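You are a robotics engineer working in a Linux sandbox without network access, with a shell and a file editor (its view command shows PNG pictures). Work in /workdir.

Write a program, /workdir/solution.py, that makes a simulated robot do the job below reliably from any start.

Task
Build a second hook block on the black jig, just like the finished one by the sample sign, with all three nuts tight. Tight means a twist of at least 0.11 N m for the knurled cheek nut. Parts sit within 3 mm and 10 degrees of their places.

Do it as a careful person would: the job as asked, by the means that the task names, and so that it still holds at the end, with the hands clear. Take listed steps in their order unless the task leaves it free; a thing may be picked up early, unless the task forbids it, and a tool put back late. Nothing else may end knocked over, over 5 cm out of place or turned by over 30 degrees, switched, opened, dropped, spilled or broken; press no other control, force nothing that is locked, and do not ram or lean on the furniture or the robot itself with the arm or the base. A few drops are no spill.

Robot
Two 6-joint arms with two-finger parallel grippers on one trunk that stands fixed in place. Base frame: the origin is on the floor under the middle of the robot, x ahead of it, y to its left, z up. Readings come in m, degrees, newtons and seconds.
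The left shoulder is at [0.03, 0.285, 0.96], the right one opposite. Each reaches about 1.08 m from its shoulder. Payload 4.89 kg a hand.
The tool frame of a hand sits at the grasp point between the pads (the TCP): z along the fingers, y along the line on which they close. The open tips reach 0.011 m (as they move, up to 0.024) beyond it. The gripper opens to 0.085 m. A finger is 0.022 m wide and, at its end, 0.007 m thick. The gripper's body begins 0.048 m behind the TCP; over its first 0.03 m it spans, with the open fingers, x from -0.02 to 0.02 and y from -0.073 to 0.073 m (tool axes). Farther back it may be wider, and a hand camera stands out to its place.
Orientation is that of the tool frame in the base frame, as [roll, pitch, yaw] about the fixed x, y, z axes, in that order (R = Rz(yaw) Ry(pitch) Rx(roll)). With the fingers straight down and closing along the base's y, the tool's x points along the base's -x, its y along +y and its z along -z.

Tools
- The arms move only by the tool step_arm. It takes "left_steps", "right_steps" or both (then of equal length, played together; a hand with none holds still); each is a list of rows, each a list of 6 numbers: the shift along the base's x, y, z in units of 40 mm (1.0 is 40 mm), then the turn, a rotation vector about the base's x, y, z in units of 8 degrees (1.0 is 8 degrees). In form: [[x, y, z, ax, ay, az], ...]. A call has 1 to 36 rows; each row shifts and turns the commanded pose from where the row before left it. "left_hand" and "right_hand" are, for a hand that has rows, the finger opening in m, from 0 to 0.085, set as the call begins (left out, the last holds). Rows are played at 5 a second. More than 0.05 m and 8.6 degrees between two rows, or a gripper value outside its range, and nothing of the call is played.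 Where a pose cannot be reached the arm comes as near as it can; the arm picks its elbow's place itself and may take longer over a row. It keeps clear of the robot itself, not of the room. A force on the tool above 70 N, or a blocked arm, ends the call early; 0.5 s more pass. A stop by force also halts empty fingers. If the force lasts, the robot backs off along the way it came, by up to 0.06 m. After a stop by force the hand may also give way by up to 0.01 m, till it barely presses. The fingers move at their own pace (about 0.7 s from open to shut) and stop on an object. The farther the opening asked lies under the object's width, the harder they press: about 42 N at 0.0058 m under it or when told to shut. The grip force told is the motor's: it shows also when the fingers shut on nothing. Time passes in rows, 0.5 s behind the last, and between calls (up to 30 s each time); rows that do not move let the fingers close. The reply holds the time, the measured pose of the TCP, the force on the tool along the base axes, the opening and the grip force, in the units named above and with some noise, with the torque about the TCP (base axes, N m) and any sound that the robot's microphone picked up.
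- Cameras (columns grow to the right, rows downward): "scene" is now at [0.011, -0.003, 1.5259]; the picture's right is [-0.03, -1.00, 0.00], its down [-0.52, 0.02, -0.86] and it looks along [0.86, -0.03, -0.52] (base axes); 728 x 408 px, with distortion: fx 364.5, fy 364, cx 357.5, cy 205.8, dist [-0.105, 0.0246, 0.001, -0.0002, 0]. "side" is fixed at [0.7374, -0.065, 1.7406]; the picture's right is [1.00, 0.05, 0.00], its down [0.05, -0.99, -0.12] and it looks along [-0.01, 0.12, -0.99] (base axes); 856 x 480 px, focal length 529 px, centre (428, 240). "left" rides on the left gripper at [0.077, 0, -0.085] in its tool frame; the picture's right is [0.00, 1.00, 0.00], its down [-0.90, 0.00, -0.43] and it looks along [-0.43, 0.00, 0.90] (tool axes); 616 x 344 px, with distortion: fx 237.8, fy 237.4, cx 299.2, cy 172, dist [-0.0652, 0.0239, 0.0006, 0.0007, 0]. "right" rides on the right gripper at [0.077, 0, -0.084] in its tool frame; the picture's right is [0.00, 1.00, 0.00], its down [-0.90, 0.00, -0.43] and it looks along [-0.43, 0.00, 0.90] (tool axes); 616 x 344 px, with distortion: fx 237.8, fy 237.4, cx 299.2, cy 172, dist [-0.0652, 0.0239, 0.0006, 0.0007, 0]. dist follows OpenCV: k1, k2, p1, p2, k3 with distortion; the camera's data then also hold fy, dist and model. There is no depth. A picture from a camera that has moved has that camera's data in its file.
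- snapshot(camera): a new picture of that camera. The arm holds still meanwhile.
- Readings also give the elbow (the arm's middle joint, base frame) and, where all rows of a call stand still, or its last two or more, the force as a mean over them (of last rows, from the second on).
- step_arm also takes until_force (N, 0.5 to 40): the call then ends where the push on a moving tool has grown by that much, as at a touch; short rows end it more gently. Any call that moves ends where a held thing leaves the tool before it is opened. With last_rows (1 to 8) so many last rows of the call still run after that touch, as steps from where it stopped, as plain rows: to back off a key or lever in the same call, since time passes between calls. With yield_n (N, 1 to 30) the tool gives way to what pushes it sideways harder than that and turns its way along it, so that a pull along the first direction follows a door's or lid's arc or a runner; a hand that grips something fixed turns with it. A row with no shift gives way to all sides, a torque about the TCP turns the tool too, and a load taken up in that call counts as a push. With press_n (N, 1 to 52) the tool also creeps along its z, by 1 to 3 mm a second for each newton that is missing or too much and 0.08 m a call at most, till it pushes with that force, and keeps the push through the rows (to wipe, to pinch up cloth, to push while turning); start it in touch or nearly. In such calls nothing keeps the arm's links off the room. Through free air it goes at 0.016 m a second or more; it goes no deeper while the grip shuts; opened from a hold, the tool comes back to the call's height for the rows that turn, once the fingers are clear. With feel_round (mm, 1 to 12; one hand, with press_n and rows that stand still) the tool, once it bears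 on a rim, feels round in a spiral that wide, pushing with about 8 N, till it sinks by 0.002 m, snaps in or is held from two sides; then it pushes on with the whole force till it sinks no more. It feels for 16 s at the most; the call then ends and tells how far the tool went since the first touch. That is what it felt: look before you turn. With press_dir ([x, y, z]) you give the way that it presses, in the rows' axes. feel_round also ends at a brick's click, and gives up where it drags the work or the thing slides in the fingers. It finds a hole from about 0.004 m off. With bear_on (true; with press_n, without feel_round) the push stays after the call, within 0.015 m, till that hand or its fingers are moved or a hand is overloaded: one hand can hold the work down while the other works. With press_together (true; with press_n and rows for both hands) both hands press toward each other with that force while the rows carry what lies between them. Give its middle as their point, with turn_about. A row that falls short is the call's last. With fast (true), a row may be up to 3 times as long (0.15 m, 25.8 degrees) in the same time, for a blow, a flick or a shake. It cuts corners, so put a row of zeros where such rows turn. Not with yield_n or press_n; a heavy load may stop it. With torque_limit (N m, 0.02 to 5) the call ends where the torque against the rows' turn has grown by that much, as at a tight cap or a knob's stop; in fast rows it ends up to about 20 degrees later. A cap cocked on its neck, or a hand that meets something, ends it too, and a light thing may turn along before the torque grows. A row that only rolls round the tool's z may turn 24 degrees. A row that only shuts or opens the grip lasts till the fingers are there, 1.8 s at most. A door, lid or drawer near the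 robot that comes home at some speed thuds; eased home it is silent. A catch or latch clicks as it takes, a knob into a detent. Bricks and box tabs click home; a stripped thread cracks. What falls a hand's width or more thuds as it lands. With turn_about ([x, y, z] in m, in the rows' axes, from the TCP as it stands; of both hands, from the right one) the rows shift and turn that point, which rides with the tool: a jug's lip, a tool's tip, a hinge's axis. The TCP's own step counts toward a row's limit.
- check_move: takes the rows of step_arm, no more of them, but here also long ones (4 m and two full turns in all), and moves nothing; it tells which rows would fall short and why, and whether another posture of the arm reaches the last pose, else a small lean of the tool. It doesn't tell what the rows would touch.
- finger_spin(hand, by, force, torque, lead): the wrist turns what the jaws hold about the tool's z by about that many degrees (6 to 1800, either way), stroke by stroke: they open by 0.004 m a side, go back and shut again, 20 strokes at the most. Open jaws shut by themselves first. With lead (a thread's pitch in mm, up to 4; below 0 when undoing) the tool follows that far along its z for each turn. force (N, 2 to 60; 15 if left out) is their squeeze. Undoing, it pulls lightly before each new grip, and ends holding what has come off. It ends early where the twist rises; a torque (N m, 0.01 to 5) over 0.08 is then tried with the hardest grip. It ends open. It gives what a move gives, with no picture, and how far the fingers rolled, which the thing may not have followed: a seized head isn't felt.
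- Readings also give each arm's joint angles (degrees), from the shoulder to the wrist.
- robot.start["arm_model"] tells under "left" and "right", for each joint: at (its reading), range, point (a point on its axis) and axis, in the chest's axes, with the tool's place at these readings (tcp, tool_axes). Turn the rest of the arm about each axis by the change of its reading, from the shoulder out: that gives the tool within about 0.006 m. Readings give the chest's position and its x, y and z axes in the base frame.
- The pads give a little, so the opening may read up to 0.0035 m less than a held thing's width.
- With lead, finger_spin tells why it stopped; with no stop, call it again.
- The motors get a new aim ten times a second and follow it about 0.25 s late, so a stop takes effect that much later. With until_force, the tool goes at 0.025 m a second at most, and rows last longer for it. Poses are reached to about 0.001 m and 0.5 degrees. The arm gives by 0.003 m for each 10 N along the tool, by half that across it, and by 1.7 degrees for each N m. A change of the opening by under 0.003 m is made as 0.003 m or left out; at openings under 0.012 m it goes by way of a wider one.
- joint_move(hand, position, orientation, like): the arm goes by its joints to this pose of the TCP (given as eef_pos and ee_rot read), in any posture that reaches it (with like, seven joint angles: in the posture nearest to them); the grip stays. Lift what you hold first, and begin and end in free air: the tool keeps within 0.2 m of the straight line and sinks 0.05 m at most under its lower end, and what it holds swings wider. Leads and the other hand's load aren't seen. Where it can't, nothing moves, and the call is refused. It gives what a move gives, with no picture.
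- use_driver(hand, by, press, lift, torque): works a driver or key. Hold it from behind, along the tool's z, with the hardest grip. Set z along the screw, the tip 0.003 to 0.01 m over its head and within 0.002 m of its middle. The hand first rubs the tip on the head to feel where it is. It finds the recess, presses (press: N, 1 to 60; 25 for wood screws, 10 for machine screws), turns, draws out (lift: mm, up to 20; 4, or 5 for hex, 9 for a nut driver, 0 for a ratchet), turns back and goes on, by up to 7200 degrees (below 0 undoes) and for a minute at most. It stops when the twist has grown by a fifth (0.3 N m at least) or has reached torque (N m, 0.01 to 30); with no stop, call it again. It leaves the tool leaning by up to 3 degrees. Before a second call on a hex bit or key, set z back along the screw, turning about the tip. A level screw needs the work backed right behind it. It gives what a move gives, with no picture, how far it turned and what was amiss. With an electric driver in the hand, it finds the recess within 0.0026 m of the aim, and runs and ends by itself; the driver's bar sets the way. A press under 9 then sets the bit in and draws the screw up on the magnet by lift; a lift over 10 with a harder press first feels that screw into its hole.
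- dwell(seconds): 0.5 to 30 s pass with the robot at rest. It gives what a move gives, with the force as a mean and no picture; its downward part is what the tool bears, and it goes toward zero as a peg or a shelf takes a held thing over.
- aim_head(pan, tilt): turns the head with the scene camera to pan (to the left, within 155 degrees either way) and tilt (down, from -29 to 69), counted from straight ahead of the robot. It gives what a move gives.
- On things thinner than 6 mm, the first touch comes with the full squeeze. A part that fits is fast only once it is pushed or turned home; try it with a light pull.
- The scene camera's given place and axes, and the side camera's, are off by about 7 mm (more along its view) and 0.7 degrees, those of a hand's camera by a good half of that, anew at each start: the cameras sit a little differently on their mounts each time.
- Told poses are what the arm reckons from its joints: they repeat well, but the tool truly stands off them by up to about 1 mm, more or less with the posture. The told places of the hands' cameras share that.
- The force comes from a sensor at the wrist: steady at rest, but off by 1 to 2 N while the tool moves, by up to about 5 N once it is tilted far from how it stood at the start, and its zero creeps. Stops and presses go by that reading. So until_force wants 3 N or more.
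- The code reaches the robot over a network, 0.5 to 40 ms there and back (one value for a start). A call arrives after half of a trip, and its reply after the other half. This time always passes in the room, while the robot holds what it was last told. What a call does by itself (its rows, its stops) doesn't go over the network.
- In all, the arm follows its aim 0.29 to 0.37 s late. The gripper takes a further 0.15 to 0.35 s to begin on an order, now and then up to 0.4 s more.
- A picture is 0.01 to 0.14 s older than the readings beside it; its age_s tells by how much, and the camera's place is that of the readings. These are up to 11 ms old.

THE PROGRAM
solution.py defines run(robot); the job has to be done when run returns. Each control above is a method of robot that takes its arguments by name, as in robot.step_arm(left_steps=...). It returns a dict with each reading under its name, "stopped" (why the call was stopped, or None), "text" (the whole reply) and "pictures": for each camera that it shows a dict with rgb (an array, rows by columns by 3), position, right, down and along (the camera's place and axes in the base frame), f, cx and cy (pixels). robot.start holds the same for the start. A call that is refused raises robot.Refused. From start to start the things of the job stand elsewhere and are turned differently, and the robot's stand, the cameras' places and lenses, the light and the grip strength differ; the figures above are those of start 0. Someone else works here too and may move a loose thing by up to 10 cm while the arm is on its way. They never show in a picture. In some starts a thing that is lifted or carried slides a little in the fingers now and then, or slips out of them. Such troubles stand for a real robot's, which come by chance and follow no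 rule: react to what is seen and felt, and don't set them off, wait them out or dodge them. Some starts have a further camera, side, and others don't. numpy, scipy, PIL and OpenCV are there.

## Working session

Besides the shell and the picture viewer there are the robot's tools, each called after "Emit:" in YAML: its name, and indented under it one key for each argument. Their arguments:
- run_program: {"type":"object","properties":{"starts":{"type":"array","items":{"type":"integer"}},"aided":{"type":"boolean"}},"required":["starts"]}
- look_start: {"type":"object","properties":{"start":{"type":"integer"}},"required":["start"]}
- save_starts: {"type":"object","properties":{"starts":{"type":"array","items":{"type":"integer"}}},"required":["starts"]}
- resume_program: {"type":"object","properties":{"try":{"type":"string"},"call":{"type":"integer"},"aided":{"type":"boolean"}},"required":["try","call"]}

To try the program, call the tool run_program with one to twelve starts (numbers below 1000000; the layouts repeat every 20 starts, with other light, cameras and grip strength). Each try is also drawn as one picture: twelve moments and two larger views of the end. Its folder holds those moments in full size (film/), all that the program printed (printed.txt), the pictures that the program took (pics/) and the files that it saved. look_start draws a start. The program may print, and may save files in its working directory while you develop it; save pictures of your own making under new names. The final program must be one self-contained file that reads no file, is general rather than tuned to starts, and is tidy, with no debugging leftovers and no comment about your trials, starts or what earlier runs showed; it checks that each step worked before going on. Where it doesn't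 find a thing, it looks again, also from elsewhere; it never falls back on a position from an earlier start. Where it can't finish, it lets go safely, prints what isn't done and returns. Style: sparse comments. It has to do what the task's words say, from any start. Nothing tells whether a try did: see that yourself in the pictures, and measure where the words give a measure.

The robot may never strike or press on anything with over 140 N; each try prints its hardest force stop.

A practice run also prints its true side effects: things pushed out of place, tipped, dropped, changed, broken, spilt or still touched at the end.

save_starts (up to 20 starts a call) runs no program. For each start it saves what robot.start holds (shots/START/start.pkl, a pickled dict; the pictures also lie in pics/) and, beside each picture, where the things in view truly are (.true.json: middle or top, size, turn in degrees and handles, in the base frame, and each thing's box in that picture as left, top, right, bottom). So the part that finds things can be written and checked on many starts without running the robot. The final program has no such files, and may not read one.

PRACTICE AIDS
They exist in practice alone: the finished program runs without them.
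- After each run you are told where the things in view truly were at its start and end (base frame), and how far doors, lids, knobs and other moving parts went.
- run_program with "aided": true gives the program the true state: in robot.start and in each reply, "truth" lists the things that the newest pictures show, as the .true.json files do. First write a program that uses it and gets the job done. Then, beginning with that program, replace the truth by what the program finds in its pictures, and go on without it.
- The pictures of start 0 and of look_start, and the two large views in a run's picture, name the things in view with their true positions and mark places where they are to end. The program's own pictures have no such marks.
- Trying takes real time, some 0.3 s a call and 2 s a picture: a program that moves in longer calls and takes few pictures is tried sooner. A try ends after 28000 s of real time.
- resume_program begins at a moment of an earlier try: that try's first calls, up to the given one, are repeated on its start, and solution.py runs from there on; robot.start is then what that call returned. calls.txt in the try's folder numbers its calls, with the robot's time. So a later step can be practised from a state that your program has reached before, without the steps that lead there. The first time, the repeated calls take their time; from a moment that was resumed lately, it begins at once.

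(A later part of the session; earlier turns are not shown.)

View /workdir/view/m.png

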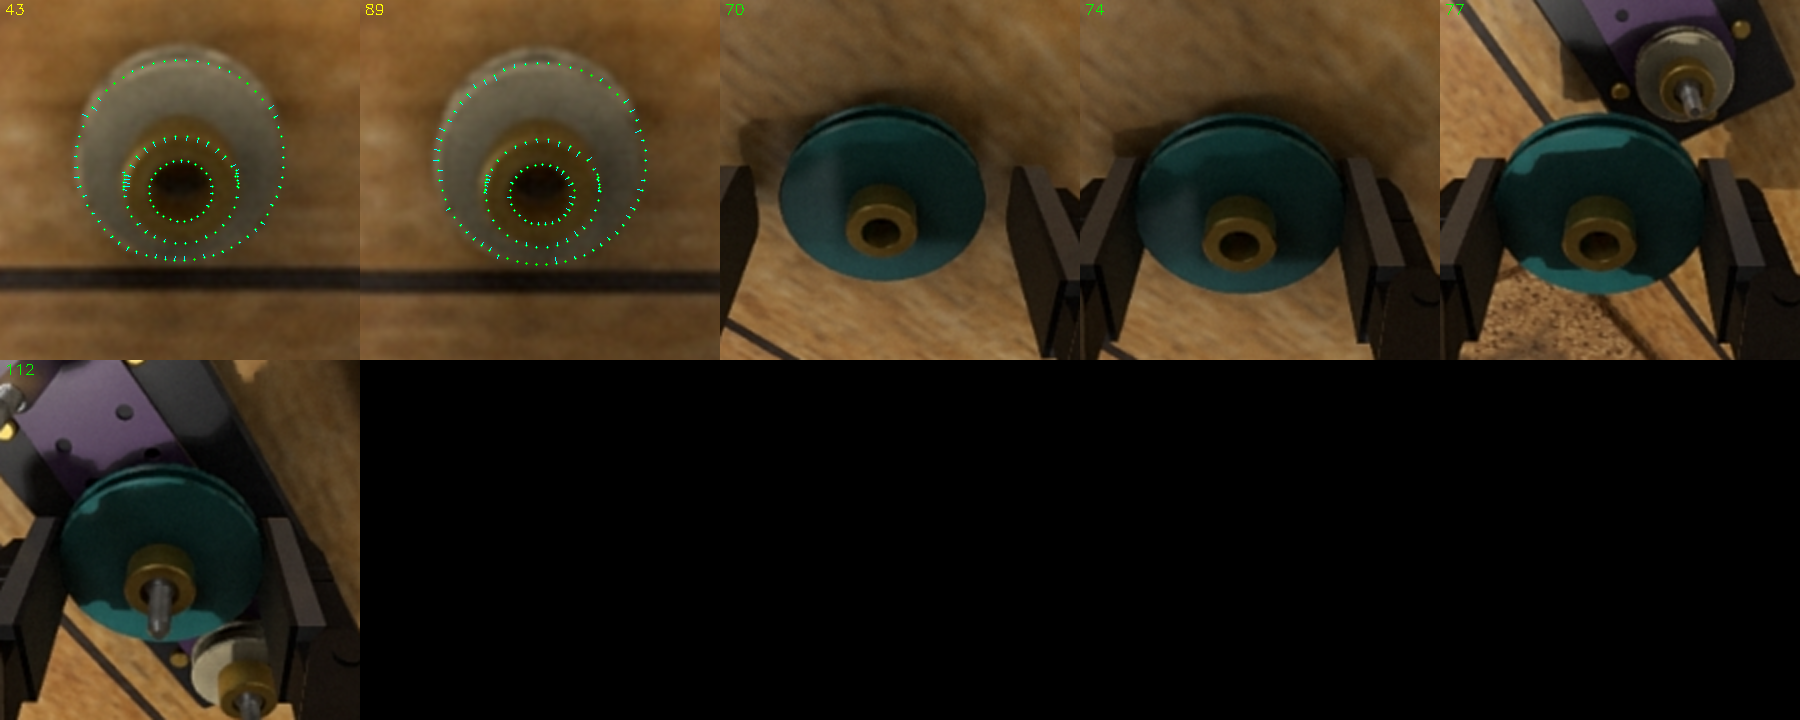

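```bash
cd /workdir; ls; ls dev; cat dev/build.sh; cat dev/cfg.py; wc -l dev/p*.py; cat dev/p1_head.py dev/p2_shapes.py
```

```text
dev
pics
runs
shots
solution.py
start0
view
base.py
build.sh
cfg.py
ex1.py
ex2.py
ex3.py
ex4.py
geo.py
lg.py
mont.py
off.py
old
p1_head.py
p2_shapes.py
p3_vision.py
p4_arm.py
p5_plan.py
p6_job.py
rec.py
#!/bin/bash
cd /workdir/dev; cat p1_head.py p2_shapes.py p3_vision.py p4_arm.py "$@" rec.py > ../solution.py
SPIN = True
   47 dev/p1_head.py
  103 dev/p2_shapes.py
  232 dev/p3_vision.py
  171 dev/p4_arm.py
   96 dev/p5_plan.py
  544 dev/p6_job.py
 1193 total
"""Builds a hook block on the jig: sheaves, spacers, hook, front cheek and three nuts.

Lengths are in mm and angles in degrees. A thing's pose is [x, y, z of its underside, yaw].
"""
from collections import namedtuple
from itertools import product

import cv2
import numpy as np
from scipy.optimize import least_squares
from scipy.spatial.transform import Rotation

UP = np.array([0.0, 0.0, 1.0])


class Trouble(Exception):
    """A step that did not work."""


def heading(angle):
    return np.array([np.cos(np.radians(angle)), np.sin(np.radians(angle)), 0.0])


def bearing(vector):
    return np.degrees(np.arctan2(vector[1], vector[0]))


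def wrap(angle):
    return (angle + 180.0) % 360.0 - 180.0


def turned(angle):
    return np.column_stack([heading(angle), heading(angle + 90), UP])


def apart(a, b):
    return np.hypot(a[0] - b[0], a[1] - b[1])


def point_on(pose, along, across=0.0, up=0.0):
    return pose[:3] + turned(pose[3]) @ (along, across, up)


def placed(points, pose):
    return points[:, :3] @ turned(pose[3]).T + pose[:3]


# ---------------------------------------------------------------- shapes

# A row of lines is an edge point, its direction (the solid lies to its left) and the depth
# of the wall under it. A row of drums is an upright cylinder: x, y, radius, foot, top.
Shape = namedtuple("Shape", "lines drums")

HOOK_PIN, MIDDLE_PIN, WIDE_PIN = 52.0, -2.0, -48.0
PINS = (HOOK_PIN, MIDDLE_PIN, WIDE_PIN)
JIG_HEIGHT = 16.0  # from the bench to the back cheek's face, where the jig's pose is taken
PIN_TIP, STACK, PLATE, REST_HEIGHT = 36.0, 24.0, 2.0, 9.0
BOWL = 36.0  # from the hook's eye to the middle of its bowl
PITCH = 0.8


def arc(x, y, z, radius, start=0.0, end=360.0, wall=0.0, gap=1.5):
    count = max(8, int(np.radians(abs(end - start)) * radius / gap))
    a = np.radians(start + (np.arange(count) + 0.5) / count * (end - start))
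    way, one = np.sign(end - start), np.ones(count)
    return np.column_stack([x + radius * np.cos(a), y + radius * np.sin(a), z * one,
                            -way * np.sin(a), way * np.cos(a), 0 * one, wall * one])


def line(start, end, wall=0.0, gap=2.5):
    start, run = np.array(start, float), np.subtract(end, start)
    count = max(3, int(np.linalg.norm(run) / gap))
    points = start + (np.arange(count)[:, None] + 0.5) / count * run
    return np.column_stack([points, np.tile([*(run / np.linalg.norm(run)), wall], (count, 1))])


def shape(lines, drums=()):
    return Shape(np.vstack(lines), np.array(drums, float).reshape(-1, 5))


def joined(*shapes):
    return shape([s.lines for s in shapes], np.vstack([s.drums for s in shapes]))


def shifted(model, along, up):
    return shape([model.lines + (along, 0, up, 0, 0, 0, 0)], model.drums + (along, 0, 0, up, up))


def cheek_lines(z):
    lines = [arc(WIDE_PIN, 0, z, 18.9, 88, 272), arc(HOOK_PIN, 0, z, 14.9, -88, 88),
             line((-47, -18.9, z), (52, -14.9, z)), line((52, 14.9, z), (-47, 18.9, z))]
    return lines + [arc(x, y, z, 2.0) for x in (-25, 19, 32) for y in (-9, 9)]


def sheave(radius):
    return shape([arc(0, 0, 24, 4.4, gap=1), arc(0, 0, 24, 7.8), arc(0, 0, 15.3, radius)],
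                 [(0, 0, 8, 15.3, 24), (0, 0, radius, 8.7, 15.3)])


SPACER_SHAPE = shape([arc(0, 0, 8, 4.4, gap=1), arc(0, 0, 8, 7.7, wall=7.5)], [(0, 0, 7.7, 0, 8)])
NUT_SHAPE = shape([arc(0, 0, 10, 2.7, gap=0.6), arc(0, 0, 10, 9.5, wall=9)], [(0, 0, 9.5, 0, 10)])
BOWL_SHAPE = shape([arc(BOWL, 0, 8, 14.9, -160, 88, 8), line((37, 10.3, 8), (42.9, 4, 8), 8, 1.5),
                    arc(BOWL, 0, 8, 7.9, 30, -175, 8)])
HOOK_SHAPE = shape([arc(0, 0, 8, 4.4, gap=1), arc(0, 0, 8, 9, 30, 330, 8), BOWL_SHAPE.lines,
                    line((9, -4, 8), (21, -4, 8), 8, 1.5), line((23, 4, 8), (9, 4, 8), 8, 1.5)])
CHEEK_SHAPE = shape(cheek_lines(PLATE) + [arc(x, 0, PLATE, 2.8) for x in PINS])
SAMPLE_SHAPE = shape(cheek_lines(28) + [arc(x, 0, 38, 9.5) for x in PINS])
THREADS = shape([np.zeros((0, 7))], [(x, 0, 2.5, STACK + PLATE, PIN_TIP - 0.6) for x in PINS])
BACK_CHEEK = joined(shape(cheek_lines(0), [(x, 0, 4, 0, 21) for x in PINS]), THREADS)
CLOSED_BLOCK = joined(shape(cheek_lines(STACK + PLATE)), THREADS)
PEGS = ((-71, 0), (71, 0), (-48, 22.7), (-48, -22.7), (44, 19.1), (44, -19.1))
BASE = shape([arc(x, y, 1.8, 2.8) for x, y in PEGS]
             + [line((-76, -32, -3), (76, -32, -3), 13), line((80, -28, -3), (80, 28, -3), 13),
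                line((76, 32, -3), (-76, 32, -3), 13), line((-80, 28, -3), (-80, -28, -3), 13)])
JIG = joined(BASE, BACK_CHEEK)

# width: where the fingers take it. grip: the finger tips' height over its underside.
# blocks: the room it takes (middle along its axis, half length, half width, radius added, height).
# face: points of its own colour. tint: bounds on log(red / green) and log(blue / green) there.
Kind = namedtuple("Kind", "name shape is_round width grip blocks face tint")

TEAL = Kind("teal sheave", sheave(25), True, 50, 2.5, [(0, 0, 0, 25, 16), (0, 0, 0, 8, 24)],
            arc(0, 0, 15.3, 19), ((-4, -0.5), (-0.1, 0.5)))
CREAM = Kind("cream sheave", sheave(15), True, 30, 2.5, [(0, 0, 0, 15, 16), (0, 0, 0, 8, 24)],
             arc(0, 0, 15.3, 12), ((-0.1, -0.5), (0.28, 0.05)))
SPACER = Kind("spacer", SPACER_SHAPE, True, 16, 1.0, [(0, 0, 0, 8, 8)],
              arc(0, 0, 8, 6), ((-0.15, -0.33), (0.2, 0.2)))
HOOK = Kind("hook", HOOK_SHAPE, False, 18, 1.0, [(12, 12, 0, 9, 8), (BOWL, 0, 0, 15, 8)],
            arc(BOWL, 0, 8, 11.4, -160, 40), ((0.4, -1), (4, 0.6)))
CHEEK = Kind("front cheek", CHEEK_SHAPE, False, 35, -4.5, [(0, 49, 0, 19, PLATE)],
             line((-40, 0, PLATE), (40, 0, PLATE)), ((-0.05, 0.02), (0.8, 1)))
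NUT = Kind("nut", NUT_SHAPE, True, 20, 1.0, [(0, 0, 0, 10, 10)],
           arc(0, 0, 10, 6.2), ((-0.05, -1.6), (0.45, -0.25)))
SAMPLE = Kind("sample", SAMPLE_SHAPE, False, 35, 0,
              [(0, 49, 0, 19, 40), (MIDDLE_PIN, 0, 0, 25, 18), (HOOK_PIN + BOWL, 0, 0, 15, 18)],
              line((-35, 0, 28), (-15, 0, 28)), CHEEK.tint)
PARTS = CHEEK, TEAL, HOOK, CREAM, SPACER, NUT

JIG_BLOCKS = [(0, 80, 32, 0, -2)] + [(x, 0, 0, 4, PIN_TIP) for x in PINS]
REST_BLOCKS = [(-40, 5, 22, 0, 0), (46, 5, 22, 0, 0), (3, 43, 5, 0, 0)]

# The build: what goes where along the jig, and at which height over the back cheek.
Seat = namedtuple("Seat", "name kind along height")
SEATS = [Seat("cream sheave", CREAM, WIDE_PIN, 0), Seat("teal sheave", TEAL, MIDDLE_PIN, 0),
         Seat("lower spacer", SPACER, HOOK_PIN, 0), Seat("hook", HOOK, HOOK_PIN, 8),
         Seat("upper spacer", SPACER, HOOK_PIN, 16), Seat("front cheek", CHEEK, 0, STACK),
         Seat("middle nut", NUT, MIDDLE_PIN, STACK + PLATE),
         Seat("hook end nut", NUT, HOOK_PIN, STACK + PLATE),
         Seat("wide end nut", NUT, WIDE_PIN, STACK + PLATE)]
HOOK_SEAT = SEATS[3]
```

```bash
cd /workdir; cat dev/p3_vision.py dev/p4_arm.py
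```

```text
# ---------------------------------------------------------------- seeing

OPPONENT = np.array([[0.58, 0.58, 0.58], [1.1, -1.1, 0.0], [0.6, 0.6, -1.2]], np.float32)
Fit = namedtuple("Fit", "pose support")


def finger_reach(width):
    """How far the finger tips stand beyond the TCP."""
    return np.interp(width, (16, 28, 34, 50, 70, 85), (24.3, 23.9, 23.4, 21.1, 16.4, 11.0))


def sample(image, pixels, how=cv2.INTER_LINEAR):
    pixels = np.asarray(pixels, np.float32)
    return cv2.remap(image, pixels[..., 0], pixels[..., 1], how)


class View:
    """A picture, with its camera's place corrected by mount (shift and turn in camera axes)."""

    def __init__(self, picture, mount=np.zeros(6)):
        self.rgb = picture["rgb"].astype(np.float32)
        self.contrast = cv2.GaussianBlur(self.rgb, (0, 0), 0.6) @ OPPONENT.T
        self.focal = np.array([picture["f"], picture.get("fy", picture["f"])])
        self.centre = np.array([picture["cx"], picture["cy"]])
        self.lens = picture.get("dist", np.zeros(5))
        axes = np.column_stack([picture["right"], picture["down"], picture["along"]])
        self.told = 1000 * np.array(picture["position"]), Rotation.from_matrix(axes).as_matrix()
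        self.clear = np.zeros(self.rgb.shape[:2], np.float32)
        self.clear[3:-3, 3:-3] = 1
        self.remount(mount)

    def remount(self, mount):
        place, axes = self.told
        self.eye = place + axes @ mount[:3]
        self.axes = axes @ Rotation.from_rotvec(np.radians(mount[3:])).as_matrix()

    def project(self, points):
        local = (points - self.eye) @ self.axes
        flat = np.clip(local[..., :2] / np.maximum(local[..., 2:], 1.0), -3, 3)
        x, y = flat[..., 0], flat[..., 1]
        k1, k2, p1, p2, k3 = self.lens
        r = x * x + y * y
        skew = np.stack([2 * p1 * x * y + p2 * (r + 2 * x * x),
                         2 * p2 * x * y + p1 * (r + 2 * y * y)], -1)
        return (flat * (1 + r * (k1 + r * (k2 + r * k3)))[..., None] + skew) * self.focal + self.centre

    def mask_gripper(self, tcp, axes, width):
        tip, half = finger_reach(width), width / 2
        pad = [(11, half, tip), (11, half + 8, tip), (11, half, tip - 40), (11, half + 15, tip - 36)]
        links = [(14, half, tip - 36), (19, half + 22, tip - 36), (20, 78, -48), (20, 0, -52)]
        for side in (-1, 1):
            for corners in (pad, links):
                self.mask(tcp + [(s * x, side * y, z) for x, y, z in corners for s in (-1, 1)] @ axes.T)

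    def mask(self, points):
        hull = cv2.convexHull(np.round(self.project(points)).astype(np.int32))
        cv2.fillConvexPoly(self.clear, hull, 0)
        cv2.polylines(self.clear, [hull], True, 0, 3)

    def sees(self, points):
        return sample(self.clear, self.project(points)[None])[0] > 0.99

    def shows(self, kind, pose):
        """Whether the picture has the kind's colour where its face would be."""
        points = placed(kind.face, pose)
        points = points[self.sees(points)]
        if not len(points):
            return False
        red, green, blue = np.log(np.median(sample(self.rgb, self.project(points)[None])[0], 0) + 8)
        tint = np.array([red - green, blue - green])
        return bool((tint > kind.tint[0]).all() and (tint < kind.tint[1]).all())

    def ahead(self, height):
        """The middle of the part of a level at that height which the camera sees best."""
        return np.r_[self.eye[:2] + 50 * heading(bearing(self.axes[:, 2]))[:2], height]


def visible_edges(view, model, pose, screens=()):
    """Points, directions and weights of the model's edges in sight, in its own axes."""
    eye = (view.eye - pose[:3]) @ turned(pose[3])
    lines = [model.lines]
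    for x, y, radius, foot, top in model.drums:
        if top - foot > radius:
            aside = radius * heading(bearing((x - eye[0], y - eye[1])) + 90)
            lines += [line((x, y, foot + 1) + s * aside, (x, y, top - 0.5) + s * aside, gap=1.2)
                      for s in (-1, 1)]
    lines = np.vstack(lines)
    sight = eye - lines[:, :3]
    facing = sight[:, 0] * lines[:, 4] - sight[:, 1] * lines[:, 3] > 0.15 * sight[:, 2]
    feet = lines[facing & (lines[:, 6] > 0)]
    points = np.vstack([lines[:, :3], feet[:, :3] - feet[:, 6:] * UP])
    ways = np.vstack([lines[:, 3:6], feet[:, 3:6]])
    weights = np.r_[np.ones(len(lines)), np.full(len(feet), 0.4)]

    seen = view.sees(placed(points, pose))
    slope = (eye - points)[:, :2] / (eye - points)[:, 2:]
    for x, y, radius, foot, top in [*model.drums, *screens]:
        offset = points[:, :2] - (x, y)
        rise = -(offset * slope).sum(1) / np.maximum((slope ** 2).sum(1), 1e-9)
        rise = np.minimum(np.maximum(rise, np.maximum(foot - points[:, 2], 0)), top - points[:, 2])
        miss = np.linalg.norm(offset + slope * rise[:, None], axis=1)
        seen &= (points[:, 2] > top - 0.3) | (miss > radius - 0.3)
    return points[seen], ways[seen], weights[seen]


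def find_edges(view, model, pose, reach, screens=()):
    """Looks up to reach pixels across each edge of the model for the edge in the picture."""
    points, ways, weights = visible_edges(view, model, pose, screens)
    if not len(points):
        return points, np.zeros((0, 2)), np.zeros((0, 2)), weights, weights
    pixels = view.project(placed(points, pose))
    along = view.project(placed(points + 0.1 * ways, pose)) - pixels
    across = along[:, ::-1] * (-1, 1) / np.maximum(np.linalg.norm(along, axis=1), 1e-9)[:, None]
    steps = np.arange(-reach - 1, reach + 1.01, 0.25)
    profile = sample(view.contrast, pixels[:, None] + steps[:, None] * across[:, None], cv2.INTER_CUBIC)
    change = np.linalg.norm(profile[:, 5:] - profile[:, :-5], axis=2)
    steps = (steps[5:] + steps[:-5])[1:-1] / 2
    before, at, after = change[:, :-2], change[:, 1:-1], change[:, 2:]
    merit = at * ((at >= before) & (at > after)) * np.exp(-0.5 * (steps / reach) ** 2)
    best = np.arange(len(points)), merit.argmax(1)
    bend = np.minimum(before[best] - 2 * at[best] + after[best], -1e-6)
    shift = steps[best[1]] + np.clip(0.125 * (before[best] - after[best]) / bend, -0.25, 0.25)
    strength = (merit[best] > 0) * at[best] ** 2 / (at[best] ** 2 + 12.0 ** 2)
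    return points, pixels + shift[:, None] * across, across, weights, strength


def misfit(view, pose, edges):
    points, pixels, across = edges[:3]
    return ((view.project(placed(points, pose)) - pixels) * across).sum(1)


def weighted_misfit(views, pose, edges):
    return np.concatenate([misfit(view, pose, e) * e[3] * e[4] for view, e in zip(views, edges)])


def fit(views, model, pose, free=(0, 1), reaches=(3, 2, 1.25), screens=()):
    """Moves the model onto the pictures' edges; support is the share of its edges found."""
    pose, free = np.array(pose, float), list(free)
    for reach in reaches:
        edges = [find_edges(view, model, pose, reach, screens) for view in views]
        if sum(len(e[0]) for e in edges) < 15:
            return Fit(pose, 0.0)
        spread = np.eye(4)[free]
        step = least_squares(
            lambda d: np.r_[weighted_misfit(views, pose + d @ spread, edges), 0.02 * d],
            np.zeros(len(free)), loss="cauchy", f_scale=0.25 * reach, max_nfev=15).x
        pose = pose + step @ spread
    found = sum((e[3] * e[4] * (abs(misfit(view, pose, e)) < 0.8)).sum() for view, e in zip(views, edges))
    return Fit(pose, found / sum(e[3].sum() for e in edges))


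def fit_mount(views, poses):
    """The camera's error on its mount and the jig's pose, from views of the jig at poses."""
    edges = [find_edges(view, JIG, pose, 1.5) for view, pose in zip(views, poses)]
    start = np.r_[np.zeros(6), np.median(poses, axis=0)]
    slack = np.array([8, 8, 8, 0.8, 0.8, 0.8])

    def errors(guess):
        for view in views:
            view.remount(guess[:6])
        return np.r_[weighted_misfit(views, guess[6:], edges), guess[:6] / slack]

    guess = least_squares(errors, start, loss="soft_l1", max_nfev=15).x
    for _ in range(2):
        guess = least_squares(errors, guess, loss="cauchy", f_scale=0.3, max_nfev=15).x
        errors(guess)
        edges = [find_edges(view, JIG, guess[6:], 1.25) for view in views]
    return guess[:6], guess[6:]


def matches(view, model, centre, span, yaws=(0.0,), pitch=1.0, count=1):
    """The best places for the model's level edges within span of centre, with their scores."""
    size = int(np.hypot(*model.lines[:, :2].T).max() / pitch) + 2
    cells = int(span / pitch)
    ticks = np.arange(-cells - size, cells + size + 1) * pitch
    grid = np.stack([*np.meshgrid(ticks, ticks), np.zeros((len(ticks),) * 2)], -1) + centre[:3]
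    scores = np.zeros((len(yaws), 2 * cells + 1, 2 * cells + 1), np.float32)
    for height in np.unique(model.lines[:, 2]):
        pixels = view.project(grid + height * UP)
        flat = sample(view.contrast, pixels)
        dx, dy = (cv2.Sobel(flat, -1, *order) / 8 for order in ((1, 0), (0, 1)))
        level = sample(view.clear, pixels) / ((dx * dx + dy * dy).sum(2) + 7.0 ** 2)
        field = np.dstack([(dx * dx - dy * dy).sum(2) * level, 2 * (dx * dy).sum(2) * level])
        lines = model.lines[model.lines[:, 2] == height]
        for score, yaw in zip(scores, yaws):
            spots = np.round(lines[:, :3] @ turned(yaw).T / pitch).astype(int) + size
            double = 2 * np.radians(bearing(lines[:, 3:5].T) + yaw + 90)
            stamp = np.zeros((2 * size + 1, 2 * size + 1, 2), np.float32)
            np.add.at(stamp, (spots[:, 1], spots[:, 0]), np.column_stack([np.cos(double), np.sin(double)]))
            score += cv2.matchTemplate(field, stamp, cv2.TM_CCORR) / len(model.lines)
    best, which = scores.max(0), scores.argmax(0)
    found = []
    for _ in range(count):
        row, column = np.unravel_index(best.argmax(), best.shape)
        found.append(Fit(np.r_[grid[row + size, column + size], yaws[which[row, column]]], best[row, column]))
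        cv2.circle(best, (int(column), int(row)), int(max(12, 0.4 * size * pitch) / pitch), -1, -1)
    return found


def around(yaw, turn, step=1.0):
    return yaw + np.arange(-turn, turn + step / 2, step)


def best_of(fits):
    return max(fits, key=lambda found: found.support)


def search(views, kind, height):
    """Everything in the views that looks like the kind lying at that height, the likeliest first."""
    size = np.hypot(*kind.shape.lines[:, :2].T).max()
    pitch = np.interp(size, (15, 70), (1, 2))
    yaws = (0.0,) if kind.is_round else np.arange(0, 360, 360 / round(1.3 * size))
    rough = [match for view in views
             for match in matches(view, kind.shape, view.ahead(height), 190, yaws, pitch, 8 if kind.is_round else 3)]
    tried, found = [], []
    for pose, score in sorted(rough, key=lambda match: -match.support):
        if score < 0.45 or any(apart(pose, other) < 4 for other in tried):
            continue
        tried.append(pose)
        whole = [view for view in views if view.sees(placed(kind.shape.lines, pose)).mean() > 0.85]
        nearest = sorted(whole, key=lambda view: apart(view.eye, pose))[:3]
        if any(view.shows(kind, pose) for view in nearest):
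            fits = sorted((fit([view], kind.shape, pose, freedom(kind)) for view in nearest),
                          key=lambda each: -each.support)[:2]
            found.append(Fit(fits[0].pose, np.mean([each.support for each in fits])))
    return sorted(found, key=lambda each: -each.support)


def freedom(kind):
    return (0, 1) if kind.is_round else (0, 1, 3)


# ---------------------------------------------------------------- moving

ARM_FOOT, WRIST_ASIDE, WRIST_LINK, HAND_LENGTH = np.array([60.0, 420.0, 960.0]), 134.0, 100.0, 242.0
MAX_STRETCH, MAX_ROLL = 809.0, 168.0
STILL = np.zeros(6)
FINE = np.array([40, 40, 40, 16, 16, 16])


def tool_axes(yaw, lean=0.0):
    """Fingers down, the camera on the side of yaw; lean tips the fingers away from that side."""
    upright = np.column_stack([heading(yaw), heading(yaw - 90), -UP])
    return upright @ Rotation.from_euler("y", -lean, degrees=True).as_matrix()


def finger_drop(width, lean):
    """How far the lowest corner of the finger tips is under the TCP."""
    return finger_reach(width) * np.cos(np.radians(lean)) + 11 * abs(np.sin(np.radians(lean)))


def overhang(lean):
    """How far the TCP of a leaning hand stands beside the point that it grips."""
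    return 0.4 * (lean - np.clip(lean, -20, 20))


def row(shift, before, after):
    turn = Rotation.from_matrix(after @ before.T).as_rotvec(degrees=True)
    return np.r_[shift / 40, turn / 8]


class Arm:
    def __init__(self, rig, name):
        self.rig, self.name = rig, name
        self.side = 1 if name == "left" else -1
        self.foot = ARM_FOOT * (1, self.side, 1)
        self.mount = np.zeros(6)
        self.bench = None  # the bench's height as this arm's camera sees it

    def reading(self, what):
        return np.array(self.rig.state[f"{self.name}_{what}"], float)

    @property
    def tcp(self):
        return 1000 * self.reading("eef_pos")

    @property
    def axes(self):
        return Rotation.from_euler("xyz", self.reading("ee_rot"), degrees=True).as_matrix()

    @property
    def width(self):
        return 1000 * float(self.reading("width"))

    @property
    def yaw(self):
        return self.unwound(bearing(self.axes[:, 1]) + 90, self.tcp)

    @property
    def lean(self):
        return np.degrees(np.arcsin(-self.axes[2, 0]))

    @property
    def lowest(self):
        return self.tcp[2] - finger_drop(self.width, self.lean)

    def swing(self, point):
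        """The bearing of the arm's plane with its wrist at point."""
        offset = point[:3] - self.foot
        return bearing(offset) + self.side * np.degrees(np.arcsin(WRIST_ASIDE / np.hypot(*offset[:2])))

    def unwound(self, yaw, point):
        middle = self.swing(point) + 180
        return middle + wrap(yaw - middle)

    def posture(self, tcp, yaw, lean=0.0):
        """How far the arm is stretched and its last joint rolled at a pose."""
        axes = tool_axes(yaw, lean)
        wrist = tcp - HAND_LENGTH * axes[:, 2]
        left = heading(self.swing(wrist) + 90)
        link = np.cross(axes[:, 2], left)
        link /= np.linalg.norm(link)
        stretch = np.linalg.norm(wrist - self.foot + self.side * WRIST_ASIDE * left - WRIST_LINK * link)
        return stretch, abs(bearing(-link @ axes))

    def reaches(self, tcp, yaw, lean=0.0, spare=0.0):
        stretch, roll = self.posture(tcp, yaw, lean)
        return stretch < MAX_STRETCH - spare and roll < MAX_ROLL

    def drawn_in(self, tcp, yaw, lean=0.0):
        """The pose's place, moved toward the arm's foot till it is in reach."""
        inward = -heading(bearing(tcp - self.foot))
        while self.posture(tcp, yaw, lean)[0] > MAX_STRETCH - 8:
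            tcp = tcp + 5 * inward
        return tcp

    def play(self, rows, opening=None, **options):
        """Plays rows; tells whether a touch or twist that the options ask for ended them."""
        if opening is not None:
            options[f"{self.name}_hand"] = float(np.clip(opening, 0, 85)) / 1000
        for first in range(0, len(rows), 36):
            steps = [[float(value) for value in step] for step in rows[first:first + 36]]
            stopped = self.rig.call("step_arm", **{f"{self.name}_steps": steps}, **options)["stopped"]
            if stopped and ("left the tool" in stopped or not {"until_force", "torque_limit"} & set(options)):
                raise Trouble(stopped)
            if stopped:
                return True
        return False

    def move(self, tcp, yaw=None, lean=None, stride=40.0, **options):
        """Goes straight to a pose and comes to rest there."""
        first, way = np.array([self.yaw, self.lean]), tcp - self.tcp
        change = np.array([self.unwound(self.yaw if yaw is None else yaw, tcp),
                           self.lean if lean is None else lean]) - first
        count = int(max(np.linalg.norm(way) / stride, np.linalg.norm(change) / 7.5)) + 1
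        axes = [self.axes] + [tool_axes(*(first + change * (k + 1) / count)) for k in range(count)]
        rows = [row(way / count, before, after) for before, after in zip(axes, axes[1:])]
        if self.play(rows + [STILL] * 2, **options):
            raise Trouble("something is in the hand's way")
        if np.linalg.norm(tcp - self.tcp) > 6:
            raise Trouble("the arm fell short")

    def home_in(self, tcp, yaw, lean):
        """Ends a move with the whole steps of 1 mm and half a degree that the arm can make."""
        for _ in range(3):
            error = row(tcp - self.tcp, self.axes, tool_axes(yaw, lean)) * FINE
            steps = np.round(error) * (abs(error) > (0.6, 0.6, 1.0, 0.7, 0.7, 0.7))
            if not steps.any():
                return
            self.play([steps / FINE, STILL, STILL])

    def sink(self, depth, force=4.0, stride=2.0):
        """Goes down by depth; tells whether it met something on the way."""
        count = int(depth / stride) + 1
        return self.play([[0, 0, -depth / count / 40, 0, 0, 0]] * count, until_force=force)

    def orbit(self, angle, **options):
        """Screws the hand along the upright between its finger tips; tells whether a twist ended that."""
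        count = int(abs(angle) / (23 if abs(self.lean) < 2 else 8)) + 1
        yaws, radius = self.yaw + angle * np.arange(count + 1) / count, overhang(self.lean)
        rows = [np.r_[(radius * (heading(end) - heading(start)) + PITCH * (end - start) / 360 * UP) / 40,
                      0, 0, (end - start) / 8] for start, end in zip(yaws, yaws[1:])]
        return self.play(rows + [STILL] * 2, **options)

    def jaws(self, opening):
        self.play([STILL] * 2, opening)

    def holds(self, kind):
        return abs(self.width - kind.width) < 2.5 and self.reading("grip_force") > 5

    def twist(self):
        """The torque about the upright with the arm at rest."""
        self.play([STILL] * 5)
        return self.reading("wrist_torque")[2]

    def look(self):
        view = View(self.rig.call("snapshot", camera=self.name)["pictures"][self.name], self.mount)
        view.mask_gripper(self.tcp, self.axes, self.width)
        return view


class Rig:
    def __init__(self, robot):
        self.robot, self.state = robot, dict(robot.start)
        self.left, self.right = Arm(self, "left"), Arm(self, "right")
        self.arms = self.left, self.right

    def call(self, control, **arguments):
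        reply = getattr(self.robot, control)(**arguments)
        self.state.update(reply)
        return reply
```

```bash
cd /workdir; cat dev/p5_plan.py dev/rec.py
```

```text
# ---------------------------------------------------------------- planning

Grasp = namedtuple("Grasp", "arm yaw lean")
Plan = namedtuple("Plan", "cost grasp goal")
Stroke = namedtuple("Stroke", "arm lean first last")
FINGER_PLAY = 7.0  # a side, while the fingers go down round a part
LEANS = (0, 8, -8, 16, -16, 24, -24, 32, -32, 40, -40)


def placed_blocks(blocks, pose):
    return [[*point_on(pose, along)[:2], pose[3], length, width, radius, pose[2] + top]
            for along, length, width, radius, top in blocks]


def gaps(points, blocks):
    """The distance from each point to the nearest of the placed blocks."""
    x, y, yaw, length, width, radius, top = np.array(blocks).T
    local = (points[:, :1] - x + 1j * (points[:, 1:2] - y)) * np.exp(-1j * np.radians(yaw))
    aside = np.hypot(np.maximum(abs(local.real) - length, 0), np.maximum(abs(local.imag) - width, 0))
    return np.maximum(aside - radius, points[:, 2:3] - top).min(1)


def room_at(pose, blocks):
    return gaps(np.array([[pose[0], pose[1], 0.0]]), blocks)[0]


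def hand_points(tcp, yaw, lean, opening):
    """Points on the outside of the fingers, the gripper's body and the camera."""
    half, tip = opening / 2, finger_reach(opening)
    finger = [(half, 0), (half + 7.5, 0), (half + 10, 15), (half + 14, 30), (half + 24, 38),
              (min(half + 38, 70), 52), (73, tip + 48), (35, tip + 48), (0, tip + 48)]
    points = [(x * (1 + back / 90), s * y, tip - back)
              for y, back in finger for s in (-1, 1) for x in (-11, -4, 4, 11)]
    points += [(x, y, z) for x, z in ((-42, -80), (55, -70), (80, -68), (105, -78))
               for y in (-28, -14, 0, 14, 28)]
    return tcp + np.array(points) @ tool_axes(yaw, lean).T


def gripping(kind, pose, yaw, lean):
    """Where the TCP is when the fingers have the part between their tips."""
    tips = point_on(pose, -3 if kind is CHEEK else 0, up=kind.grip)
    return tips + finger_drop(kind.width, lean) * UP + overhang(lean) * heading(yaw)


def pose_cost(arm, kind, pose, yaw, lean, blocks, safe_height):
    """How awkward it is to hold a part at pose and to lift it from there; inf if it can't be done."""
    tcp = gripping(kind, pose, yaw, lean)
    stretch, roll = arm.posture(tcp + (safe_height - pose[2]) * UP, yaw, lean)
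    if stretch > MAX_STRETCH or roll > MAX_ROLL:
        return np.inf
    room = gaps(hand_points(tcp, yaw, lean, kind.width + 2 * FINGER_PLAY), blocks).min()
    if room < 0.5:
        return np.inf
    crossing = max(0, -arm.side * pose[1] - 100)
    return roll / 40 + max(0, stretch - 770) / 6 + 2 * max(0, 7 - room) + crossing / 20


def hand_yaws(kind, pose):
    if kind.is_round:
        return np.arange(0.0, 360.0, 15.0)
    offsets = (0, -20, 20) if kind is HOOK else (0,)
    return [pose[3] + flip + offset for flip in (0, 180) for offset in offsets]


def best_transfer(arms, thing, goals, any_turn, blocks, safe_height):
    """The least awkward way to take the thing to one of the goals, or None."""
    kind, pose, best = thing.kind, thing.pose, Plan(np.inf, None, None)
    for lean in LEANS:
        for arm in arms if abs(lean) < best.cost else ():
            picks = sorted((pose_cost(arm, kind, pose, yaw, lean, blocks, safe_height) + thing.penalty(yaw), yaw)
                           for yaw in hand_yaws(kind, pose))
            for (cost, yaw), goal in product(picks[:8], goals):
                for turn in np.arange(-180.0, 180.0, 15.0) if any_turn else [goal[3] - pose[3]]:
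                    end = np.r_[goal[:3], pose[3] + turn]
                    total = cost + abs(lean) + abs(arm.unwound(yaw + turn, end) - arm.unwound(yaw, pose)) / 50
                    if total < best.cost:
                        total += pose_cost(arm, kind, end, yaw + turn, lean, blocks, safe_height)
                    if total < best.cost:
                        best = Plan(total, Grasp(arm, yaw, lean), end)
    return best if best.grasp else None


def best_stroke(arms, pose, blocks, safe_height):
    """The arm, lean and range of yaw with which a nut at pose is turned best, or None."""
    strokes = []
    for arm, lean in product(arms, range(0, 41, 5)):
        yaws = around(arm.swing(pose) + 180, 160, 4)
        costs = np.array([pose_cost(arm, NUT, pose, yaw, lean, blocks, safe_height) for yaw in yaws])
        for run in np.split(np.arange(len(yaws)), np.flatnonzero(np.isinf(costs))):
            run = run[np.isfinite(costs[run])]
            if len(run) > 12:
                strokes.append((lean + 600 / len(run) + costs[run].mean() / 4,
                                Stroke(arm, lean, yaws[run[-1]], yaws[run[0]])))
    return min(strokes, key=lambda stroke: stroke[0])[1] if strokes else None



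# ---- development recorder
import pickle as _pickle, traceback as _tb, os as _os, time as _time
class _Rec:
    def __init__(s, robot):
        s._r = robot; s.start = robot.start; s.Refused = robot.Refused; s.log = [('start', {}, s._slim(robot.start))]
    def _slim(s, o):
        o = dict(o)
        if o.get('pictures'):
            o['pictures'] = {c: {k: (cv2.imencode('.png', v)[1] if k == 'rgb' else v) for k, v in p.items()} for c, p in o['pictures'].items()}
        return o
    def __getattr__(s, name):
        f = getattr(s._r, name)
        def g(**k):
            o = f(**k); s.log.append((name, k, s._slim(o))); _N[0] = len(s.log) - 1; return o
        return g
_N = [0]
def dbg(*a):
    print(f'[{_N[0]}]', *[np.round(np.float64(x), 2).tolist() if isinstance(x, (np.ndarray, np.floating, float)) else x for x in a], file=open('dbg.txt', 'a'))
_run = run
def run(robot):
    r = _Rec(robot); t = _time.process_time()
    try:
        _run(r)
    except Exception:
        print(_tb.format_exc())
    _pickle.dump(r.log, open('log.pkl', 'wb')); print('cpu', round(_time.process_time() - t, 1))
```

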